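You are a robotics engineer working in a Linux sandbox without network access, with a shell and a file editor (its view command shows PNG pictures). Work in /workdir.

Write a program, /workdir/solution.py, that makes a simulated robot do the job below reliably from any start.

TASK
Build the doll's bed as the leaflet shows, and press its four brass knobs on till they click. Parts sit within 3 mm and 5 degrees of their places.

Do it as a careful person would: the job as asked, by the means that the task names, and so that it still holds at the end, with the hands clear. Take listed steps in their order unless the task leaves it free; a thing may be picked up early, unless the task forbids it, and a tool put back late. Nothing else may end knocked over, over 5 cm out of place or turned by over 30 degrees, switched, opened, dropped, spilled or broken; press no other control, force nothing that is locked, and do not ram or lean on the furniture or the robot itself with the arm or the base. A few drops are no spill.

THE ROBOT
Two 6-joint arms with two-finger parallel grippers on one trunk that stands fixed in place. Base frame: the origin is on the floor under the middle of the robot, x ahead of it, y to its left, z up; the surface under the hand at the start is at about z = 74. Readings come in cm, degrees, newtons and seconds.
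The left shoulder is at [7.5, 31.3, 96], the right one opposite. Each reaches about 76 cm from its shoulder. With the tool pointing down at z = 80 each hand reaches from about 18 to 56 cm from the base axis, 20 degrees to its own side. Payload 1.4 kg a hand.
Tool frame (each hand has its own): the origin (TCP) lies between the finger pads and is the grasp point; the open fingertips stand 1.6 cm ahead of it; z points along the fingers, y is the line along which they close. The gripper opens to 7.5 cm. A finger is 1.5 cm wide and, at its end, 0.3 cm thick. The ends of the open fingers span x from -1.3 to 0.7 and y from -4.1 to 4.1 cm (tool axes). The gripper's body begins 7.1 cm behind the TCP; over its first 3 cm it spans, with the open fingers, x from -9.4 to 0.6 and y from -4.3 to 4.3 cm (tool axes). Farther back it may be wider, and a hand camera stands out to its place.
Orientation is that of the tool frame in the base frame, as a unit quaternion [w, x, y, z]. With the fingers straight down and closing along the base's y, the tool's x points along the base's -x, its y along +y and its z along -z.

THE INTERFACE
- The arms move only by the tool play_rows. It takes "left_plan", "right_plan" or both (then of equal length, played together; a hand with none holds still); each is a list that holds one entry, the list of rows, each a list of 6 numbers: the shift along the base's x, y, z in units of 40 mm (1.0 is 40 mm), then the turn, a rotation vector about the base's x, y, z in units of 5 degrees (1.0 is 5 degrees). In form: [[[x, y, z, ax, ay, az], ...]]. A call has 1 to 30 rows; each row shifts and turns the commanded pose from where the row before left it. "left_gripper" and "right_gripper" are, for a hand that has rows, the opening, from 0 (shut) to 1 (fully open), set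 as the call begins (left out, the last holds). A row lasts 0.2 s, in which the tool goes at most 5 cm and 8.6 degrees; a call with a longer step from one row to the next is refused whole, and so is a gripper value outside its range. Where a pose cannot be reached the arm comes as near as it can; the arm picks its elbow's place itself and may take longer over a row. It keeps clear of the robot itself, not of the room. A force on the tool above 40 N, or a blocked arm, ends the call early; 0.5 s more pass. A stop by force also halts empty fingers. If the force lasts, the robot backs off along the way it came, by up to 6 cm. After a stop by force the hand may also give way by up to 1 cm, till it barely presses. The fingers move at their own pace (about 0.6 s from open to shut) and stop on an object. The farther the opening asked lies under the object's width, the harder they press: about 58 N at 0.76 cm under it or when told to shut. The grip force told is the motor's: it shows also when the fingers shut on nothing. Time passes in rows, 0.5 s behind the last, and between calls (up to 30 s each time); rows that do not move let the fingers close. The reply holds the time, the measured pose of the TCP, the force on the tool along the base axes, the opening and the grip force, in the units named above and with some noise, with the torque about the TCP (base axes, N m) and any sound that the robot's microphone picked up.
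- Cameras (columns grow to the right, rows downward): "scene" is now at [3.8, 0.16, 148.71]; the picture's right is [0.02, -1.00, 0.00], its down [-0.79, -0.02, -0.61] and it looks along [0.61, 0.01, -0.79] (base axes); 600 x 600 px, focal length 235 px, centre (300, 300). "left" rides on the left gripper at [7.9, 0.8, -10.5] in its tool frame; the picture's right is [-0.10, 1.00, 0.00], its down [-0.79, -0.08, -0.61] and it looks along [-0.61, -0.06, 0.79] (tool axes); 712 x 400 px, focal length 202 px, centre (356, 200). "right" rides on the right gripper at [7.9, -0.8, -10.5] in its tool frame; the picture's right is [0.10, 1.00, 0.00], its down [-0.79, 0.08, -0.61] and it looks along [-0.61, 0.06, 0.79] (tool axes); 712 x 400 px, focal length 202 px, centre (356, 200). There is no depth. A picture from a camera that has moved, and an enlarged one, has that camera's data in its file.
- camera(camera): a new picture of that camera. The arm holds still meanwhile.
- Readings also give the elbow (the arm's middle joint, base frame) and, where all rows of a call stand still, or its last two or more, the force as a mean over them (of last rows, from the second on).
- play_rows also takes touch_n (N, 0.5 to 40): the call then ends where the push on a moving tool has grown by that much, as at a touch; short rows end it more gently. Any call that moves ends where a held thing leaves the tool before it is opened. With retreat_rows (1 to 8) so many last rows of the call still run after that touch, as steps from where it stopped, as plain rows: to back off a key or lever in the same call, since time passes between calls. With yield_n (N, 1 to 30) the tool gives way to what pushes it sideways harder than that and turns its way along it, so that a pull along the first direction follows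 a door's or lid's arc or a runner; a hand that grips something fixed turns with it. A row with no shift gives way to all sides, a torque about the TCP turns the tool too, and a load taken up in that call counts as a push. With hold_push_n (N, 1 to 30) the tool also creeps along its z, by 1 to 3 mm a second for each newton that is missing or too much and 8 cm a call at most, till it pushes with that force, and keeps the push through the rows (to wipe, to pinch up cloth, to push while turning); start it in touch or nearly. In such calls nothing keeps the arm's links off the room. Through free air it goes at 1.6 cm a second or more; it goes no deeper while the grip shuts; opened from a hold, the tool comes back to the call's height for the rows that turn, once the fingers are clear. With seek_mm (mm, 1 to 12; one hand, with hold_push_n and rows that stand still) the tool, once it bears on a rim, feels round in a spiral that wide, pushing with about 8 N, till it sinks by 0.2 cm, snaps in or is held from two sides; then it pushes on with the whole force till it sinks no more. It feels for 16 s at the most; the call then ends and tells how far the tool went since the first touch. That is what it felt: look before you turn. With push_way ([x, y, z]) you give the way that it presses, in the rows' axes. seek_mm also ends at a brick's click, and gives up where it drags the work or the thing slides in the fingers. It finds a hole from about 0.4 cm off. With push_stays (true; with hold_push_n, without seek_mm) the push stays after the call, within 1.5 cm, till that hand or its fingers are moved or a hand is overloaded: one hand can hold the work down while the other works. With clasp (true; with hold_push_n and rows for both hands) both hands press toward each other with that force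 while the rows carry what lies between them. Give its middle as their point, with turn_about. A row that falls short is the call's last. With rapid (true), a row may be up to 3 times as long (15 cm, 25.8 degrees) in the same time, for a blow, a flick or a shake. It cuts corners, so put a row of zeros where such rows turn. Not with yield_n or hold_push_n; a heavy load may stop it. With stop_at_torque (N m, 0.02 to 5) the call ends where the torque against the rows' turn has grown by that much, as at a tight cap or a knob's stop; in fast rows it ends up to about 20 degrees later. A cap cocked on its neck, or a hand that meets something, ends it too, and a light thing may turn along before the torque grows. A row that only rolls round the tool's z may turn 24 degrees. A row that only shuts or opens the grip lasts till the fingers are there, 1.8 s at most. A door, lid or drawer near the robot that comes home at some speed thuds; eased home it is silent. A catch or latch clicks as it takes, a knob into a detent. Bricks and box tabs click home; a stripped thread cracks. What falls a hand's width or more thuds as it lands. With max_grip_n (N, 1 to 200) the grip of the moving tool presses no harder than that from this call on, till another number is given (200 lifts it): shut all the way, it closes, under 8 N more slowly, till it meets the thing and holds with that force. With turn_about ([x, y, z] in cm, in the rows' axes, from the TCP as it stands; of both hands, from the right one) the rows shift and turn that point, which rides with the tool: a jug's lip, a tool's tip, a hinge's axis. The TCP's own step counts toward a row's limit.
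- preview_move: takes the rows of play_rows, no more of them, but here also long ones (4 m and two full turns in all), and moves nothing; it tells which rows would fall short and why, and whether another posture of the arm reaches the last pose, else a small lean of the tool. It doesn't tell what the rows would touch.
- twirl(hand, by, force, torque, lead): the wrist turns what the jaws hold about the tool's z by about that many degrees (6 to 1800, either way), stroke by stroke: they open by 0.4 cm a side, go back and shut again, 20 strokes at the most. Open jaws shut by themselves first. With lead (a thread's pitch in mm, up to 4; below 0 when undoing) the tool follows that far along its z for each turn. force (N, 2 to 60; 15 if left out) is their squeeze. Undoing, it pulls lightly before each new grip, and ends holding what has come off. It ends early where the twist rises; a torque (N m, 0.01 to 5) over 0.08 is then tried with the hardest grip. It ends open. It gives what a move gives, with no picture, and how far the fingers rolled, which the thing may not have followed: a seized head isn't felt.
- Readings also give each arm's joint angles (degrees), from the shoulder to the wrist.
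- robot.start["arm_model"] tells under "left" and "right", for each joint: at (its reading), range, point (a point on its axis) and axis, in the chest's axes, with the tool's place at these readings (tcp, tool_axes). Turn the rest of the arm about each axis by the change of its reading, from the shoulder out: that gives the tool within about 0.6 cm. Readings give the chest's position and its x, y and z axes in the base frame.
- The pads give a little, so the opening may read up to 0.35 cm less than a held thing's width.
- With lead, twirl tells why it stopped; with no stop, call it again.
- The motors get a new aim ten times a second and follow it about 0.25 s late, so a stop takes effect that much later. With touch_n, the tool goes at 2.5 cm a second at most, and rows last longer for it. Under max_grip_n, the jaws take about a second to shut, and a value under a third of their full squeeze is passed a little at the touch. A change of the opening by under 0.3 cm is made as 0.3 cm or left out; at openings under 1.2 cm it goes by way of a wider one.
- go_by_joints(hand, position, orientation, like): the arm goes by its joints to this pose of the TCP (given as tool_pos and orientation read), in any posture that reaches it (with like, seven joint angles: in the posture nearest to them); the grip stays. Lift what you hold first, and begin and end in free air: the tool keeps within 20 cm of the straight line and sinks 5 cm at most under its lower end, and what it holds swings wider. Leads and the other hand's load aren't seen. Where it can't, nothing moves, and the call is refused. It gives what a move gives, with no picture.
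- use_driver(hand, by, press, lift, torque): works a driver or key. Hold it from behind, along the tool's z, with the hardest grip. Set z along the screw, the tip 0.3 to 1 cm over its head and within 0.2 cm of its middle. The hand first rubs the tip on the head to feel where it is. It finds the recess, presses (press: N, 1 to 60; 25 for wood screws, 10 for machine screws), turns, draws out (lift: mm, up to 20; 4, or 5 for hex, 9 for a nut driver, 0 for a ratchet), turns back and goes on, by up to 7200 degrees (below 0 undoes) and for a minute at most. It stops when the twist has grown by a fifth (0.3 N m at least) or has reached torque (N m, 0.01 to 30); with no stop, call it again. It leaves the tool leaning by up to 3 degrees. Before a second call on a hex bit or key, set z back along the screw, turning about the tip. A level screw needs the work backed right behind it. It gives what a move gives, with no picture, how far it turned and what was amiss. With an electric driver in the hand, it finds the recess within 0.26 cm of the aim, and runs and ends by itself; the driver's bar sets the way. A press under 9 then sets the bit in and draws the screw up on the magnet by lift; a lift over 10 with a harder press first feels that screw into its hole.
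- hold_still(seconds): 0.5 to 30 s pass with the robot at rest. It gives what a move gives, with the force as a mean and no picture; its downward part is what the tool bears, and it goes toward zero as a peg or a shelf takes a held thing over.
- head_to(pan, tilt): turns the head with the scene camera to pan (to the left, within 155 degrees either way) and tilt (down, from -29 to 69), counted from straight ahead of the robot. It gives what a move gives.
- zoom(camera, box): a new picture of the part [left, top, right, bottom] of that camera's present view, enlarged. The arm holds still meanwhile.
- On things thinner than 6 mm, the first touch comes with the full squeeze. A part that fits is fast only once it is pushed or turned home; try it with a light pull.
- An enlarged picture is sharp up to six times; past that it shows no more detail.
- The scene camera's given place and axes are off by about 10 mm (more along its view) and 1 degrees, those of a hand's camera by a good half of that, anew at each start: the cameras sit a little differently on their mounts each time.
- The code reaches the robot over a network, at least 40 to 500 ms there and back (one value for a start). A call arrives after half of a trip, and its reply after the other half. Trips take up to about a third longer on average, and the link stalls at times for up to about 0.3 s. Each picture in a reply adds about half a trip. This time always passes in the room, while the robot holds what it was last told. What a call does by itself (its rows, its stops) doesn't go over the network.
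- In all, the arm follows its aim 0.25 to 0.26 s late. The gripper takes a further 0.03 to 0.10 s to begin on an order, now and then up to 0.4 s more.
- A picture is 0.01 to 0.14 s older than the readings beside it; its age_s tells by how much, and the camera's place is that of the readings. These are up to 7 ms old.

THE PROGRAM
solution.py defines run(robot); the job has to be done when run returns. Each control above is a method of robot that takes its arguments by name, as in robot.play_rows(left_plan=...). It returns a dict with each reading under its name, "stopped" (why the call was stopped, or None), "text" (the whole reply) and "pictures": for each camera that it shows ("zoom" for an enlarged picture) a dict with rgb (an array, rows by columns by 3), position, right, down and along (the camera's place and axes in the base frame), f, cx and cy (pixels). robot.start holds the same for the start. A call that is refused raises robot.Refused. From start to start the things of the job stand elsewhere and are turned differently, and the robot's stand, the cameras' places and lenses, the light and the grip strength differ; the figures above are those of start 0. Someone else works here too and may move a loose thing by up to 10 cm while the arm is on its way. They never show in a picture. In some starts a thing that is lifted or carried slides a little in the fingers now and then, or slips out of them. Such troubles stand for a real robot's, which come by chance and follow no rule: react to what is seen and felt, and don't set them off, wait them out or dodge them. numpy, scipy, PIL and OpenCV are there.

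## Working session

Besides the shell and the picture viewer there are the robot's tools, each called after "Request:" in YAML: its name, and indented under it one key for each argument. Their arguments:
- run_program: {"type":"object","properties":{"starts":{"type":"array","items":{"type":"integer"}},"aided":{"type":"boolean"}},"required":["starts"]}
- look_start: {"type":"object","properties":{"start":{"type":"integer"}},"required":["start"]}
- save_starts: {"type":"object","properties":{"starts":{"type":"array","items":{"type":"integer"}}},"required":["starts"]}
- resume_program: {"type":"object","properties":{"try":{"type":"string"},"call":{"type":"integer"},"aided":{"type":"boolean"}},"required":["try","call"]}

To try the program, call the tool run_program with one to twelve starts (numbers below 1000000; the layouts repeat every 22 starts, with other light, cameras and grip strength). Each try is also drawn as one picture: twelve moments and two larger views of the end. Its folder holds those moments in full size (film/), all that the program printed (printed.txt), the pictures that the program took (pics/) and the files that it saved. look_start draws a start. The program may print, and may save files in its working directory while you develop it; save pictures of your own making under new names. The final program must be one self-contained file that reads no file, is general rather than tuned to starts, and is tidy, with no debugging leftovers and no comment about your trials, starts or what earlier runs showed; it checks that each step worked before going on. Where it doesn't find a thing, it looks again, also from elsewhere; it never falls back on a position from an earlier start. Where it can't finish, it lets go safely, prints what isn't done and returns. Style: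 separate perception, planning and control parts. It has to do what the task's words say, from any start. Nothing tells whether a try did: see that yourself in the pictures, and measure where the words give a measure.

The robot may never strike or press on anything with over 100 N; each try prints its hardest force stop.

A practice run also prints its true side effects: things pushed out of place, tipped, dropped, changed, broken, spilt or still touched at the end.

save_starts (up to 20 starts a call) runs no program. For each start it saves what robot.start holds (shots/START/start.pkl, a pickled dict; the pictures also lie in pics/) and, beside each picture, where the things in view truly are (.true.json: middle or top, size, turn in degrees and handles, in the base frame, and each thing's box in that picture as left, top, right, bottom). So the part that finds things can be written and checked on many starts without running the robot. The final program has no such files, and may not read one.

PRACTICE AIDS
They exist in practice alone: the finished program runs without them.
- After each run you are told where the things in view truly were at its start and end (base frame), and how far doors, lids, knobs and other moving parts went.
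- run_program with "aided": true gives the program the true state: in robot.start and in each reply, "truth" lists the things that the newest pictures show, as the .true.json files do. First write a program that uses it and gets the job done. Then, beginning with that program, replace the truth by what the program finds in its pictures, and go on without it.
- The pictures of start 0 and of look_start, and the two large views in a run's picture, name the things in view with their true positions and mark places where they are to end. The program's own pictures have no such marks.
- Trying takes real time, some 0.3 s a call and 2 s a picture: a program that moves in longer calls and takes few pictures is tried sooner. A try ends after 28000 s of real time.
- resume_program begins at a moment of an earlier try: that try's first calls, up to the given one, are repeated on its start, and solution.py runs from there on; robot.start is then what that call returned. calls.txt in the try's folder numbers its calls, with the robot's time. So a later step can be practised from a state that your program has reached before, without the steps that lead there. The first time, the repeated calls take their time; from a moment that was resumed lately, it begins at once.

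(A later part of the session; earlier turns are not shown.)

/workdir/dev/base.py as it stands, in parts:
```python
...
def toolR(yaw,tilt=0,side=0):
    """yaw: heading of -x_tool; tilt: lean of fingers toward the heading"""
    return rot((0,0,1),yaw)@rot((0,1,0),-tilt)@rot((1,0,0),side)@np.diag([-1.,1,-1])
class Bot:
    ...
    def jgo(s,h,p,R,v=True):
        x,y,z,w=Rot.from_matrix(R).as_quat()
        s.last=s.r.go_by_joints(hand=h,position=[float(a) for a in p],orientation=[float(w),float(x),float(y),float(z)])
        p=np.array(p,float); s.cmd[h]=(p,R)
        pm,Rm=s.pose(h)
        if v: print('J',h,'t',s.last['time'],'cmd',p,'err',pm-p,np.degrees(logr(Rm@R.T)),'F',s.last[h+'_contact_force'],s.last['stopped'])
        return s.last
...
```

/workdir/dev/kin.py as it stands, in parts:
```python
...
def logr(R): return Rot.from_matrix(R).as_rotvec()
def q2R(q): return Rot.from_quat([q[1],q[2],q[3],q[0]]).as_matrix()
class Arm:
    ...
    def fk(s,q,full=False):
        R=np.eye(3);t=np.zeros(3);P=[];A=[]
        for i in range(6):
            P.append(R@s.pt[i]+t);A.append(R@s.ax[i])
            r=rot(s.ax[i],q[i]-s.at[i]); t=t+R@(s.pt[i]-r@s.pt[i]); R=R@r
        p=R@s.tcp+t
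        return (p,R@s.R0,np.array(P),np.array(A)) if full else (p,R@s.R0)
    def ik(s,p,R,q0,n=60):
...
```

View /tmp/m1.png

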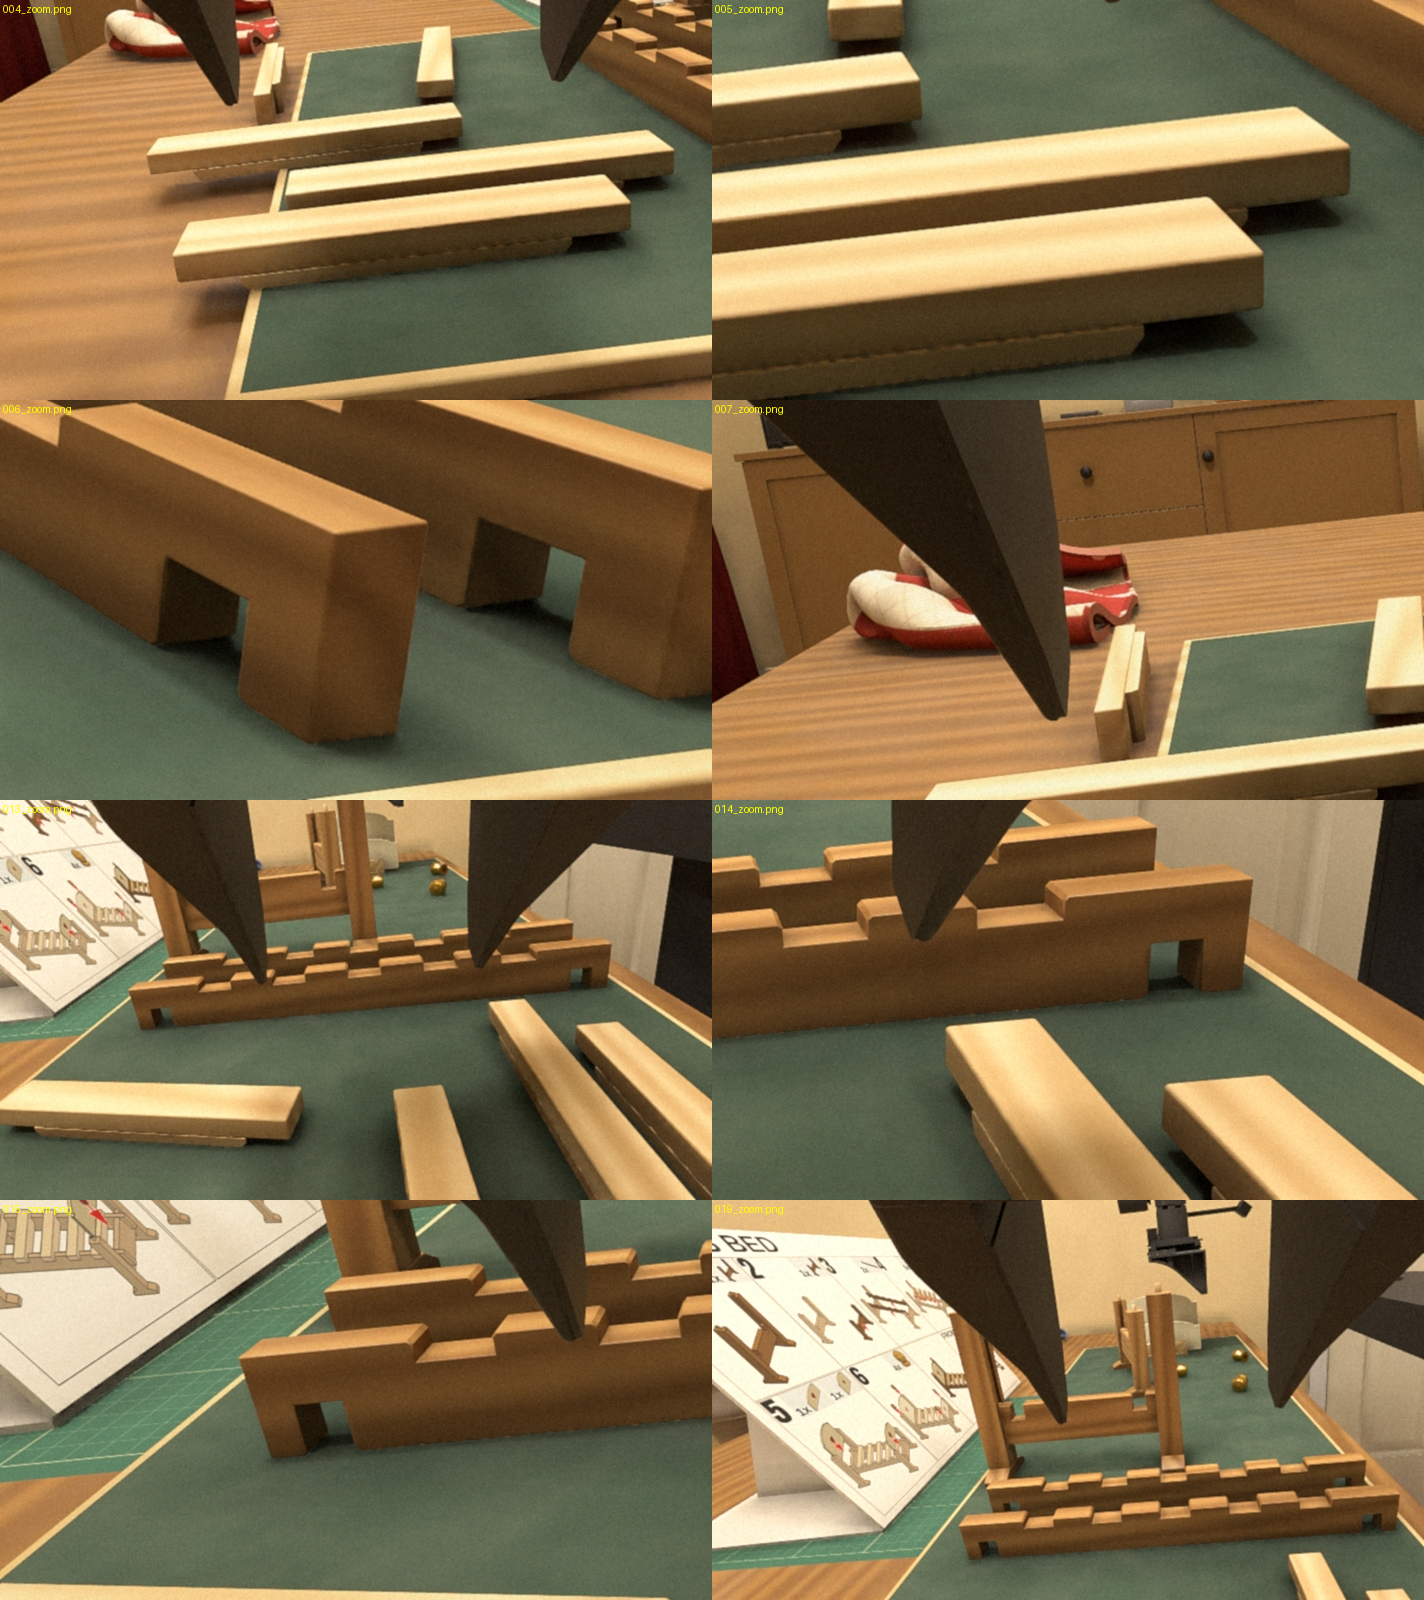

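View /tmp/m2.png

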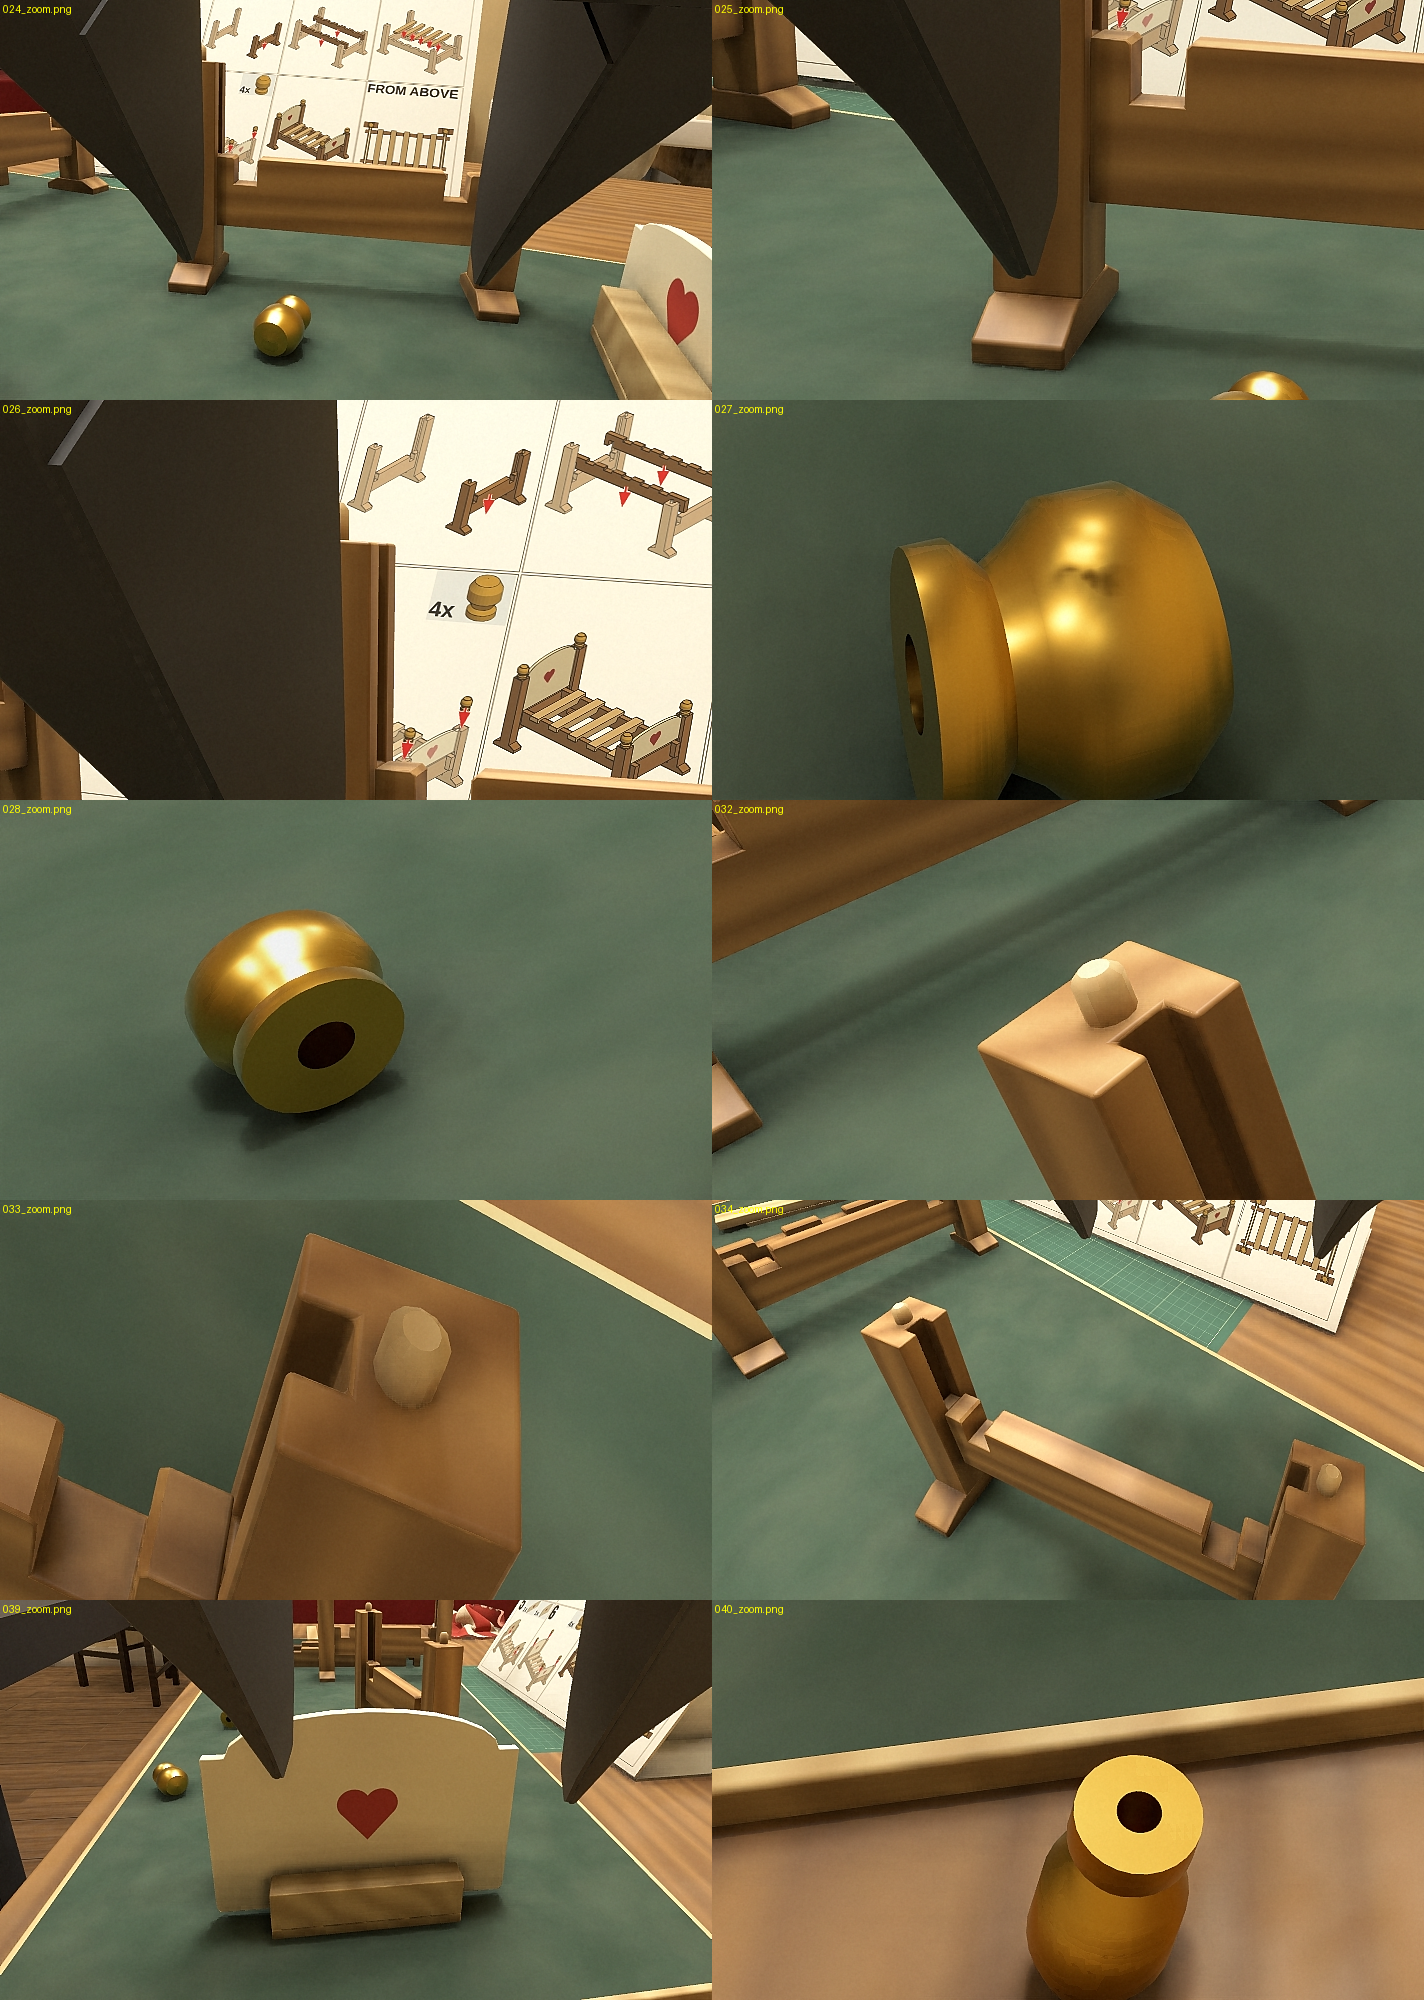

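```bash
cd /workdir && cat > /tmp/e.py <<'E'
import pickle,time
IX=[0,1,3,4,5,6]
def run(robot):
    t00=time.time()
    b=Bot(robot); H=['left','right']
    A={h:Arm(robot.start['arm_model'][h],np.array([0,0,96.])) for h in H}
    log=[]
    def qm(h): return np.array(b.last[h+'_joint angles'])[IX]
    qc={}
    for h,s in zip(H,(1,-1)):
        p=np.array([38,s*24,101.]);R=toolR(-s*15,25)
        b.jgo(h,p,R); qc[h]=A[h].ik(p,R,qm(h))[0]
    def rec(tag,pics=False):
        d={k:v for k,v in b.last.items() if k not in('pictures','truth')}
        d['qc']={h:qc[h].copy() for h in H}; d['tag']=tag
        if pics:
            d['pics']={}
            for h in H:
                r=robot.camera(camera=h); d['pics'][h]=r['pictures'][h]; d['truth_'+h]=r.get('truth')
        log.append(d)
    def path(qs,tag,pics=False):
        a={}
        for h in H:
            p0,R0=A[h].fk(qc[h]); rows=[]
            for q in qs[h]:
                p,R=A[h].fk(q); rows.append([*map(float,(p-p0)/4),*map(float,np.degrees(logr(R@R0.T))/5)]); p0,R0=p,R
            a[h+'_plan']=[rows]; qc[h]=qs[h][-1]
        b.last=robot.play_rows(**a)
        if 'out of reach' in b.last['text'] or b.last['stopped']: print(tag,b.last['text'])
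        rec(tag,pics)
    def step(d,tag,pics=False): path({h:[qc[h]+d] for h in H},tag,pics)
    rec('start',True)
    b.last=robot.hold_still(seconds=3); rec('hold')
    one=np.array([1,-1,1,-1,1,1.])
    for k in range(6): step(.5*one,'up',k==5)
    for k in range(10): step(-.5*one,'dn',k in(4,9))
    b.last=robot.hold_still(seconds=2); rec('hold')
    for k in range(5): step(1.*one,'up',k==4)
    path({h:[qc[h]+one*np.array([1.5,1.5,1.5,2.5,2.5,2.5])*a for a in(-1,-1,.7,.7,-.5,-.5,.3,.3,-.15,-.15,0)] for h in H},'dither',True)
    rng=np.random.default_rng(1)
    for k in range(12):
        qt={}
        for h,s in zip(H,(1,-1)):
            while 1:
                p=np.array([rng.uniform(28,48),s*rng.uniform(20,40),rng.uniform(96,101)]); R=toolR(-s*rng.uniform(-30,70),rng.uniform(0,35),rng.uniform(-15,15))
                q,e=A[h].ik(p,R,qc[h])
                if e<.02 and (q>A[h].rng[:,0]+6).all() and (q<A[h].rng[:,1]-6).all() and q[2]>30:break
            qt[h]=q
        n=3
        while 1:
            qs={h:[qc[h]+(qt[h]-qc[h])*i/n for i in range(n+1)] for h in H}
            ok=True
            for h in H:
                F=[A[h].fk(q) for q in qs[h]]
                for f,g in zip(F,F[1:]):
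                    ok&=np.linalg.norm(f[0]-g[0])<4.8 and np.degrees(np.linalg.norm(logr(f[1]@g[1].T)))<8.4
            if ok:break
            n+=1
        path({h:qs[h][1:] for h in H},'far',True)
    pickle.dump(log,open('log.pkl','wb'))
    print('real',time.time()-t00)
E
cat dev/kin.py dev/base.py /tmp/e.py > solution.py
```

```text
(no output)
```

Request:
run_program:
  starts: [1,12,17,18]
  aided: true

```text
start 1: the program ran to its end; ended at 60 s after 74 calls; force stops 0; side effects: none; picture: runs/007_start1/film.png
truly, at the start (base frame, cm): short bed end middle [60.4, -25.1, 81.5], turned -85.0 degrees; side rail middle [52.5, 15.5, 76.4], turned 0.0 degrees; side rail middle [52.5, 20.2, 76.4], turned 0.0 degrees; bed slat middle [37.3, 31.8, 75.6], turned -112.0 degrees; bed slat middle [44.7, 31.0, 75.6], turned -90.0 degrees; bed slat middle [49.9, 31.0, 75.6], turned -90.0 degrees; bed slat middle [55.1, 31.0, 75.6], turned -90.0 degrees; bed slat middle [67.7, 29.1, 75.6], turned 85.0 degrees; tall heart panel middle [53.5, -41.0, 81.0], turned -90.0 degrees; short heart panel middle [53.5, -36.0, 78.5], turned -90.0 degrees; bed knob middle [41.4, -14.7, 76.0], turned 25.0 degrees; bed knob middle [34.4, -41.1, 75.1], turned 84.0 degrees; bed knob middle [56.9, -16.8, 76.0], turned 53.0 degrees; bed knob middle [44.5, -28.5, 76.0], turned 48.0 degrees; panel holder middle [53.5, -38.5, 76.3], turned -90.0 degrees
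truly, at the end (base frame, cm): short bed end middle [60.4, -25.1, 81.5], turned -85.0 degrees; side rail middle [52.5, 15.5, 76.4], turned 0.0 degrees; side rail middle [52.5, 20.2, 76.4], turned 0.0 degrees; bed slat middle [37.3, 31.8, 75.6], turned -112.0 degrees; bed slat middle [44.7, 31.0, 75.6], turned -90.0 degrees; bed slat middle [49.9, 31.0, 75.6], turned -90.0 degrees; bed slat middle [55.1, 31.0, 75.6], turned -90.0 degrees; bed slat middle [67.7, 29.1, 75.6], turned 85.0 degrees; tall heart panel middle [53.5, -41.0, 81.0], turned -90.0 degrees; short heart panel middle [53.5, -36.0, 78.5], turned -90.0 degrees; bed knob middle [41.4, -14.7, 76.0], turned 25.0 degrees; bed knob middle [34.4, -41.1, 75.1], turned 84.0 degrees; bed knob middle [56.9, -16.8, 76.0], turned 53.0 degrees; bed knob middle [44.5, -28.5, 76.0], turned 48.0 degrees; panel holder middle [53.5, -38.5, 76.3], turned -90.0 degrees; tall bed end middle [61.0, 8.5, 83.5], turned -90.0 degrees
J left t 1.3 cmd [ 38.  24. 101.] err [-0.47  0.37 -0.36] [ 1.56  2.65 -1.58] F [6.8, -1.1, 3.9] None
J right t 2.6 cmd [ 38. -24. 101.] err [-0.34 -0.51 -0.31] [-1.9   2.01  1.37] F [7.4, -0.2, 4.5] None
real 182.19048190116882

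start 12: the program ran to its end; ended at 90 s after 74 calls; force stops 0; side effects: none; picture: runs/007_start12/film.png
truly, at the start (base frame, cm): short bed end middle [44.5, -13.7, 81.5], turned 103.0 degrees; side rail middle [52.5, 15.5, 76.4], turned 0.0 degrees; side rail middle [52.5, 20.2, 76.4], turned 0.0 degrees; bed slat middle [37.5, 38.0, 75.6], turned -69.0 degrees; bed slat middle [45.9, 5.5, 75.6], turned 85.0 degrees; bed slat middle [62.5, 40.3, 74.7], turned 0.0 degrees; bed slat middle [63.4, 30.8, 75.6], turned -9.0 degrees; bed slat middle [45.4, 29.6, 75.6], turned 103.0 degrees; tall heart panel middle [53.5, -41.0, 81.0], turned -90.0 degrees; short heart panel middle [53.5, -36.0, 78.5], turned -90.0 degrees; bed knob middle [57.6, -2.5, 76.0], turned -26.0 degrees; bed knob middle [57.0, -15.5, 76.0], turned -13.0 degrees; bed knob middle [36.2, -2.4, 76.0], turned -144.0 degrees; bed knob middle [39.9, -34.7, 76.0], turned -160.0 degrees; panel holder middle [53.5, -38.5, 76.3], turned -90.0 degrees
truly, at the end (base frame, cm): short bed end middle [44.5, -13.7, 81.5], turned 103.0 degrees; side rail middle [52.5, 15.5, 76.4], turned 0.0 degrees; side rail middle [52.5, 20.2, 76.4], turned 0.0 degrees; bed slat middle [37.5, 38.0, 75.6], turned -69.0 degrees; bed slat middle [45.9, 5.5, 75.6], turned 85.0 degrees; bed slat middle [62.5, 40.3, 74.7], turned 0.0 degrees; bed slat middle [63.4, 30.8, 75.6], turned -9.0 degrees; bed slat middle [45.4, 29.6, 75.6], turned 103.0 degrees; tall heart panel middle [53.5, -41.0, 81.0], turned -90.0 degrees; short heart panel middle [53.5, -36.0, 78.5], turned -90.0 degrees; bed knob middle [57.6, -2.5, 76.0], turned -26.0 degrees; bed knob middle [57.0, -15.5, 76.0],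 turned -13.0 degrees; bed knob middle [36.2, -2.4, 76.0], turned -144.0 degrees; bed knob middle [39.9, -34.7, 76.0], turned -160.0 degrees; panel holder middle [53.5, -38.5, 76.3], turned -90.0 degrees; tall bed end middle [61.0, 8.5, 83.5], turned -90.0 degrees
J left t 1.5 cmd [ 38.  24. 101.] err [-0.24  0.5  -0.36] [ 1.75  2.03 -1.75] F [8.0, -1.3, 5.0] None
J right t 3.1 cmd [ 38. -24. 101.] err [-0.3  -0.45 -0.3 ] [-1.84  2.02  1.62] F [6.7, 1.4, 3.6] None
real 273.8777093887329

start 17: the program ran to its end; ended at 61 s after 74 calls; force stops 0; side effects: none; picture: runs/007_start17/film.png
truly, at the start (base frame, cm): short bed end middle [63.0, -15.6, 81.5], turned 73.0 degrees; side rail middle [52.5, 20.5, 76.4], turned 0.0 degrees; side rail middle [52.5, 25.2, 76.4], turned 0.0 degrees; bed slat middle [39.5, 36.0, 75.6], turned -90.0 degrees; bed slat middle [44.7, 36.0, 75.6], turned -90.0 degrees; bed slat middle [49.9, 36.0, 75.6], turned -90.0 degrees; bed slat middle [55.1, 36.0, 75.6], turned -90.0 degrees; bed slat middle [65.2, 37.6, 75.6], turned -132.0 degrees; tall heart panel middle [53.5, -36.0, 81.0], turned -90.0 degrees; short heart panel middle [53.5, -31.0, 78.5], turned -90.0 degrees; bed knob middle [42.4, -46.2, 75.1], turned 89.0 degrees; bed knob middle [48.0, -7.0, 76.0], turned 173.0 degrees; bed knob middle [41.5, -20.9, 76.0], turned 101.0 degrees; bed knob middle [48.7, -25.5, 76.0], turned 96.0 degrees; panel holder middle [53.5, -33.5, 76.3], turned -90.0 degrees
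truly, at the end (base frame, cm): short bed end middle [63.0, -15.6, 81.5], turned 73.0 degrees; side rail middle [52.5, 20.5, 76.4], turned 0.0 degrees; side rail middle [52.5, 25.2, 76.4], turned 0.0 degrees; bed slat middle [39.5, 36.0, 75.6], turned -90.0 degrees; bed slat middle [44.7, 36.0, 75.6], turned -90.0 degrees; bed slat middle [49.9, 36.0, 75.6], turned -90.0 degrees; bed slat middle [55.1, 36.0, 75.6], turned -90.0 degrees; bed slat middle [65.2, 37.6, 75.6], turned -132.0 degrees; tall heart panel middle [53.5, -36.0, 81.0], turned -90.0 degrees; short heart panel middle [53.5, -31.0, 78.5], turned -90.0 degrees; bed knob middle [42.4, -46.2, 75.1], turned 89.0 degrees; bed knob middle [48.0, -7.0, 76.0], turned 173.0 degrees; bed knob middle [41.5, -20.9, 76.0], turned 101.0 degrees; bed knob middle [48.7, -25.5, 76.0], turned 96.0 degrees; panel holder middle [53.5, -33.5, 76.3], turned -90.0 degrees; tall bed end middle [61.0, 13.5, 83.5], turned -90.0 degrees
J left t 1.3 cmd [ 38.  24. 101.] err [-0.35  0.38 -0.4 ] [ 1.62  2.28 -1.56] F [7.2, 0.5, 4.4] None
J right t 2.6 cmd [ 38. -24. 101.] err [-0.36 -0.35 -0.29] [-1.38  2.19  1.61] F [7.2, 1.5, 5.0] None
real 182.11923241615295

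start 18: the program ran to its end; ended at 90 s after 74 calls; force stops 0; side effects: none; picture: runs/007_start18/film.png
truly, at the start (base frame, cm): short bed end middle [57.0, -2.9, 81.5], turned -107.0 degrees; side rail middle [52.5, 25.5, 76.4], turned 0.0 degrees; side rail middle [52.5, 30.2, 76.4], turned 0.0 degrees; bed slat middle [39.9, 45.0, 75.6], turned 80.0 degrees; bed slat middle [44.7, 41.0, 75.6], turned -90.0 degrees; bed slat middle [54.0, 44.5, 75.6], turned -114.0 degrees; bed slat middle [46.4, 15.4, 75.6], turned -98.0 degrees; bed slat middle [63.6, 45.9, 75.6], turned -63.0 degrees; tall heart panel middle [53.5, -31.0, 81.0], turned -90.0 degrees; short heart panel middle [53.5, -26.0, 78.5], turned -90.0 degrees; bed knob middle [43.1, -41.1, 75.1], turned 113.0 degrees; bed knob middle [42.2, -12.4, 76.0], turned -107.0 degrees; bed knob middle [41.9, -21.5, 76.0], turned 9.0 degrees; bed knob middle [54.4, -17.7, 76.0], turned -144.0 degrees; panel holder middle [53.5, -28.5, 76.3], turned -90.0 degrees
truly, at the end (base frame, cm): short bed end middle [57.0, -2.9, 81.5], turned -107.0 degrees; side rail middle [52.5, 25.5, 76.4], turned 0.0 degrees; side rail middle [52.5, 30.2, 76.4], turned 0.0 degrees; bed slat middle [39.9, 45.0, 75.6], turned 80.0 degrees; bed slat middle [44.7, 41.0, 75.6], turned -90.0 degrees; bed slat middle [54.0, 44.5, 75.6], turned -114.0 degrees; bed slat middle [46.4, 15.4, 75.6], turned -98.0 degrees; bed slat middle [63.6, 45.9, 75.6], turned -63.0 degrees; tall heart panel middle [53.5, -31.0, 81.0], turned -90.0 degrees; short heart panel middle [53.5, -26.0, 78.5], turned -90.0 degrees; bed knob middle [43.1, -41.1, 75.1], turned 113.0 degrees; bed knob middle [42.2, -12.4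, 76.0], turned -107.0 degrees; bed knob middle [41.9, -21.5, 76.0], turned 9.0 degrees; bed knob middle [54.4, -17.7, 76.0], turned -144.0 degrees; tall bed end middle [61.0, 18.5, 83.5], turned -90.0 degrees; panel holder middle [53.5, -28.5, 76.3], turned -90.0 degrees
J left t 1.5 cmd [ 38.  24. 101.] err [-0.3   0.42 -0.37] [ 1.58  2.17 -1.45] F [8.5, -1.0, 4.4] None
J right t 3.1 cmd [ 38. -24. 101.] err [-0.43 -0.46 -0.38] [-1.63  2.52  1.44] F [7.7, 0.6, 4.3] None
real 252.20754718780518
```

```bash
cd /workdir; ls runs runs/*start17
```

```text
runs:
002_start0
003_start17
004_start0
005_start0
006_start0
007_start1
007_start12
007_start17
007_start18

runs/003_start17:
pics

runs/007_start17:
calls.txt
film
film.png
log.pkl
pics
printed.txt
solution.py
```

```bash
cd /workdir && cat > /tmp/c.py <<'E'
import sys,pickle; sys.path.insert(0,'/workdir/dev')
from kin import *
np.set_printoptions(precision=2,suppress=True,linewidth=200,floatmode='fixed',sign=' ')
IX=[0,1,3,4,5,6]
for s,h in((1,'left'),(18,'right')):
    st=pickle.load(open(f'/workdir/shots/{s}/start.pkl','rb'))
    A=Arm(st['arm_model'][h],np.array([0,0,96.]))
    L=pickle.load(open(f'/workdir/runs/007_start{s}/log.pkl','rb'))
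    q0=L[0]['qc'][h]; X=[];Y=[]
    for d in L:
        q=np.array(d[h+'_joint angles'])[IX]
        q,e=A.ik(np.array(d[h+'_tool_pos']),q2R(d[h+'_orientation']),q)
        p,R,P,Ax=A.fk(q,True)
        tau=np.cross(Ax,(p-P)/100)@np.array(d[h+'_contact_force'])+Ax@np.array(d[h+'_wrist_torque'])
        if s==1 or d['tag']=='far':print(f"{d['tag']:6s}{d['time']:5.1f}",q-q0 if d['tag']!='far' else q.round(),d['qc'][h]-q,tau)
        X.append(d['qc'][h]-q);Y.append(tau)
    X=np.array(X);Y=np.array(Y)
    for j in range(6):
        c=np.polyfit(np.radians(X[:,j]),Y[:,j],1); print(j,c,np.std(Y[:,j]-np.polyval(c,np.radians(X[:,j]))))
E
python3 /tmp/c.py
```

```text
start   2.6 [-0.02  1.47 -1.17  1.56  0.33 -0.97] [ 0.02 -1.47  1.17 -1.56 -0.33  0.97] [ 0.09 -1.27 -3.24 -1.94  0.02 -0.12]
hold    6.6 [ 0.01  1.41 -1.06  1.51  0.34 -0.94] [-0.01 -1.41  1.06 -1.51 -0.34  0.94] [-0.22 -0.82 -2.82 -1.87  0.23 -0.20]
up      7.4 [ 0.16  1.20 -0.90  1.29  0.27 -0.31] [ 0.34 -1.70  1.40 -1.79  0.23  0.81] [-0.28 -0.94 -3.21 -2.13  0.18 -0.12]
up      8.3 [ 0.59  0.19  0.29  0.42  0.48  0.08] [ 0.41 -1.19  0.71 -1.42  0.52  0.92] [-0.39 -1.19 -3.22 -1.96  0.15 -0.18]
up      9.1 [ 1.27 -0.18  0.55  0.03  0.81  0.79] [ 0.23 -1.32  0.95 -1.53  0.69  0.71] [-0.04 -0.80 -2.94 -2.00 -0.03 -0.16]
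up      9.9 [ 1.60 -0.30  0.61 -0.24  1.11  1.17] [ 0.40 -1.70  1.39 -1.76  0.89  0.83] [-0.33 -1.21 -3.14 -1.89  0.16 -0.21]
up     10.8 [ 2.31 -0.70  0.79 -0.49  1.69  1.86] [ 0.19 -1.80  1.71 -2.01  0.81  0.64] [-0.54 -1.06 -2.74 -1.63  0.23 -0.22]
up     11.7 [ 2.63 -1.27  1.41 -1.10  2.09  2.07] [ 0.37 -1.73  1.59 -1.90  0.91  0.93] [-0.19 -0.62 -2.66 -1.87  0.05 -0.16]
dn     12.9 [ 2.44 -1.28  1.49 -1.17  2.04  2.01] [ 0.06 -1.22  1.01 -1.33  0.46  0.49] [ 0.08 -0.82 -2.33 -1.42 -0.04 -0.04]
dn     13.8 [ 2.37 -1.35  1.60 -1.22  2.03  2.06] [-0.37 -0.65  0.40 -0.78 -0.03 -0.06] [ 0.40 -0.41 -1.30 -0.79 -0.19  0.04]
dn     14.6 [ 1.67 -1.30  1.55 -1.20  1.83  1.89] [-0.17 -0.20 -0.05 -0.30 -0.33 -0.39] [ 0.27  0.10  0.28  0.22 -0.13  0.14]
dn     15.5 [ 1.39 -1.32  1.57 -1.21  1.76  1.85] [-0.39  0.32 -0.57  0.21 -0.76 -0.85] [ 0.45  0.60  1.24  0.66 -0.20  0.18]
dn     16.3 [ 1.02 -1.31  1.58 -1.23  1.44  1.33] [-0.52  0.81 -1.08  0.73 -0.94 -0.83] [ 0.59  0.77  2.40  1.57 -0.29  0.21]
dn     17.5 [ 0.61 -0.95  1.26 -1.17  1.03  1.01] [-0.61  0.95 -1.26  1.17 -1.03 -1.01] [ 0.69  1.43  3.31  1.87 -0.32  0.20]
dn     18.4 [-0.16 -0.59  0.98 -1.02  0.32  0.28] [-0.34  1.09 -1.48  1.52 -0.82 -0.78] [ 0.36  1.18  3.34  2.10 -0.15  0.17]
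dn     19.2 [-0.49 -0.06  0.44 -0.63  0.12 -0.23] [-0.51  1.06 -1.44  1.63 -1.12 -0.77] [ 0.52  1.25  2.92  1.66 -0.24  0.21]
dn     20.1 [-1.05  0.30 -0.07 -0.12 -0.33 -0.57] [-0.45  1.20 -1.43  1.62 -1.17 -0.93] [ 0.70  0.93  2.64  1.65 -0.32  0.22]
dn     20.9 [-1.74  1.03 -0.67  0.70 -1.13 -1.32] [-0.26  0.97 -1.33  1.30 -0.87 -0.68] [ 0.55  1.55  3.63  2.11 -0.22  0.19]
hold   23.9 [-1.71  1.12 -0.83  0.89 -1.15 -1.41] [-0.29  0.88 -1.17  1.11 -0.85 -0.59] [ 0.64  1.10  2.89  1.77 -0.26  0.21]
up     24.8 [-1.35  1.06 -0.77  0.74 -1.05 -1.31] [ 0.35 -0.06 -0.23  0.26  0.05  0.31] [-0.30  0.22  0.61  0.34  0.17 -0.06]
up     25.7 [-0.50  1.03 -0.79  0.77 -0.93 -1.07] [ 0.50 -1.03  0.79 -0.77  0.93  1.07] [-0.48 -0.36 -2.03 -1.56  0.19 -0.17]
up     26.5 [ 0.72  0.51 -0.09  0.69  0.00 -0.04] [ 0.28 -1.51  1.09 -1.69  1.00  1.04] [-0.66 -0.91 -3.04 -2.00  0.29 -0.21]
up     27.3 [ 1.55 -0.77  1.06 -0.12  0.80  0.95] [ 0.45 -1.23  0.94 -1.88  1.20  1.05] [-0.44 -0.99 -2.80 -1.69  0.21 -0.21]
up     28.2 [ 2.42 -1.94  2.14 -1.30  1.65  1.85] [ 0.58 -1.06  0.86 -1.70  1.35  1.15] [-0.18 -0.89 -2.72 -1.71  0.05 -0.15]
dither 31.6 [ 2.80 -2.57  2.87 -2.64  2.72  2.99] [ 0.20 -0.43  0.13 -0.36  0.28  0.01] [ 0.25  0.24 -0.10 -0.22 -0.15  0.06]
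far    34.2 [-14.00  15.00  90.00  74.00  80.00 -76.00] [-0.08  1.07 -1.25  2.01 -1.19 -2.66] [ 0.17  1.33  3.08  1.85 -0.17  0.39]
far    36.4 [-11.00  12.00  93.00  75.00  84.00 -28.00] [ 0.34 -1.61  1.08 -1.64  0.98  2.58] [-0.24 -0.28 -2.68 -2.14  0.12 -0.27]
far    38.4 [ 17.00   0.00 104.00  54.00  89.00 -28.00] [ 0.60 -1.50  1.06 -2.25  1.64 -0.61] [-0.17 -0.87 -2.74 -1.73  0.07 -0.12]
far    41.5 [ 12.00   6.00  93.00  60.00  94.00 -10.00] [-0.34  1.18 -1.54  1.86  1.08  1.35] [ 0.08  1.23  3.35  2.15 -0.15 -0.02]
far    43.3 [ 12.00  -7.00 110.00  57.00  72.00 -26.00] [ 0.11 -1.15  1.09 -2.23 -2.20 -1.61] [-0.43 -0.47 -2.07 -1.29  0.17 -0.01]
far    46.6 [   9.00   24.00   74.00   69.00  113.00   35.00] [-0.28  1.46 -1.78  1.96  1.35  1.45] [-0.40  1.47  3.45  2.47 -0.18 -0.25]
far    48.4 [ 10.00  24.00  71.00  70.00  92.00  25.00] [ 0.31  0.07 -0.86  1.38 -2.11 -1.33] [-0.23  1.73  2.87  1.73  0.22 -0.13]
far    50.9 [-11.00 -11.00 114.00  67.00  72.00 -49.00] [-0.48 -0.78  0.92 -1.93 -1.50 -3.26] [ 0.28 -0.54 -2.23 -1.27 -0.35 -0.01]
far    52.6 [11.00  8.00 97.00 54.00 86.00 -5.00] [ 0.01  0.97 -1.46 -1.53  1.95  3.59] [ 0.01  1.13  2.85  2.00  0.03 -0.06]
far    54.4 [ 14.00  -4.00 109.00  63.00  93.00  11.00] [ 0.82 -1.34  0.77  1.76  1.24  1.63] [-0.38 -0.67 -2.46 -1.76  0.21 -0.12]
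far    56.8 [-14.00  15.00  87.00  76.00  71.00 -60.00] [-0.38  1.23 -1.34  2.02 -1.87 -3.20] [ 0.64  1.37  3.08  1.81 -0.09  0.37]
far    59.4 [ -0.00  14.00  88.00  66.00 101.00  -3.00] [ 0.29 -1.67  1.05 -1.76  1.95  2.50] [-0.11 -0.81 -2.93 -2.07  0.18 -0.21]
0 [-48.37   0.05] 0.23393135963306294
1 [ 47.32   0.37] 0.32888438842924556
2 [-132.74   -0.13] 0.534369015951163
3 [ 54.34   0.09] 0.9247577051428305
4 [ 4.38 -0.02] 0.17108089047664093
5 [-5.09 -0.01] 0.1275678460240399
far    48.6 [   5.00   10.00   92.00   53.00  102.00   28.00] [-0.42  1.15 -1.40  1.38  1.21  1.24] [-0.05  1.44  3.39  2.17 -0.10 -0.27]
far    52.1 [  2.00  -8.00 108.00  60.00  79.00   5.00] [-0.44 -0.86  0.84  1.34 -2.07 -1.62] [ 0.13 -0.68 -2.38 -1.71 -0.21  0.16]
far    55.5 [ -7.00 -22.00 122.00  57.00  85.00  14.00] [-0.18 -1.14  1.14 -1.76  1.51  1.72] [ 0.30 -0.40 -1.90 -1.13 -0.39  0.05]
far    59.8 [ 11.00 -16.00 115.00  56.00  71.00 -38.00] [ 0.54  1.08 -1.42  1.46 -1.30 -2.04] [-0.01  0.80  2.61  1.57  0.22  0.20]
far    62.9 [  0.00  -1.00 101.00  76.00  83.00 -64.00] [-0.26  1.11 -1.18  2.05  1.90 -2.05] [ 0.31  0.75  2.45  1.41 -0.54  0.36]
far    67.5 [-7.00  9.00 93.00 52.00 96.00 -4.00] [-0.48  1.46 -1.78 -1.48  1.33  2.13] [-0.01  1.54  3.45  2.35 -0.16 -0.07]
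far    70.6 [  9.00  22.00  77.00  73.00  97.00  36.00] [ 0.18  1.26 -1.05  2.41  0.92  2.93] [ 0.17  1.26  3.39  2.44 -0.01 -0.36]
far    74.3 [ 0.00 20.00 78.00 65.00 97.00 -2.00] [-0.41 -1.78  0.60 -1.51  0.75 -2.08] [ 0.73 -0.64 -2.80 -2.31 -0.33  0.11]
far    77.4 [ -9.00  12.00  88.00  65.00  91.00 -14.00] [-0.81 -1.76  1.19 -0.66 -1.96 -1.76] [ 0.70 -0.80 -2.83 -2.10 -0.18  0.05]
far    80.4 [  6.00  18.00  87.00  64.00  97.00 -14.00] [ 0.23  0.89 -1.47  0.89  2.15  0.47] [-0.17  1.48  3.47  2.24 -0.21  0.07]
far    84.3 [  1.00   7.00  99.00  76.00  72.00 -55.00] [-0.50 -1.57  0.92  1.40 -1.58 -1.25] [ 0.03 -0.44 -2.07 -1.63 -0.04 -0.12]
far    88.2 [-20.00  -9.00 109.00  60.00  82.00 -27.00] [-0.43 -1.31  0.85 -1.75  1.38  1.77] [ 0.29 -0.65 -2.49 -1.56 -0.28 -0.14]
0 [-46.91  -0.03] 0.21671320528307883
1 [ 42.79   0.30] 0.23758377441748146
2 [-130.57   -0.30] 0.4725508009164354
3 [53.61 -0.07] 1.0700171822690883
4 [ 1.66 -0.03] 0.22723758086735787
5 [-6.37 -0.00] 0.1074372004037331
```

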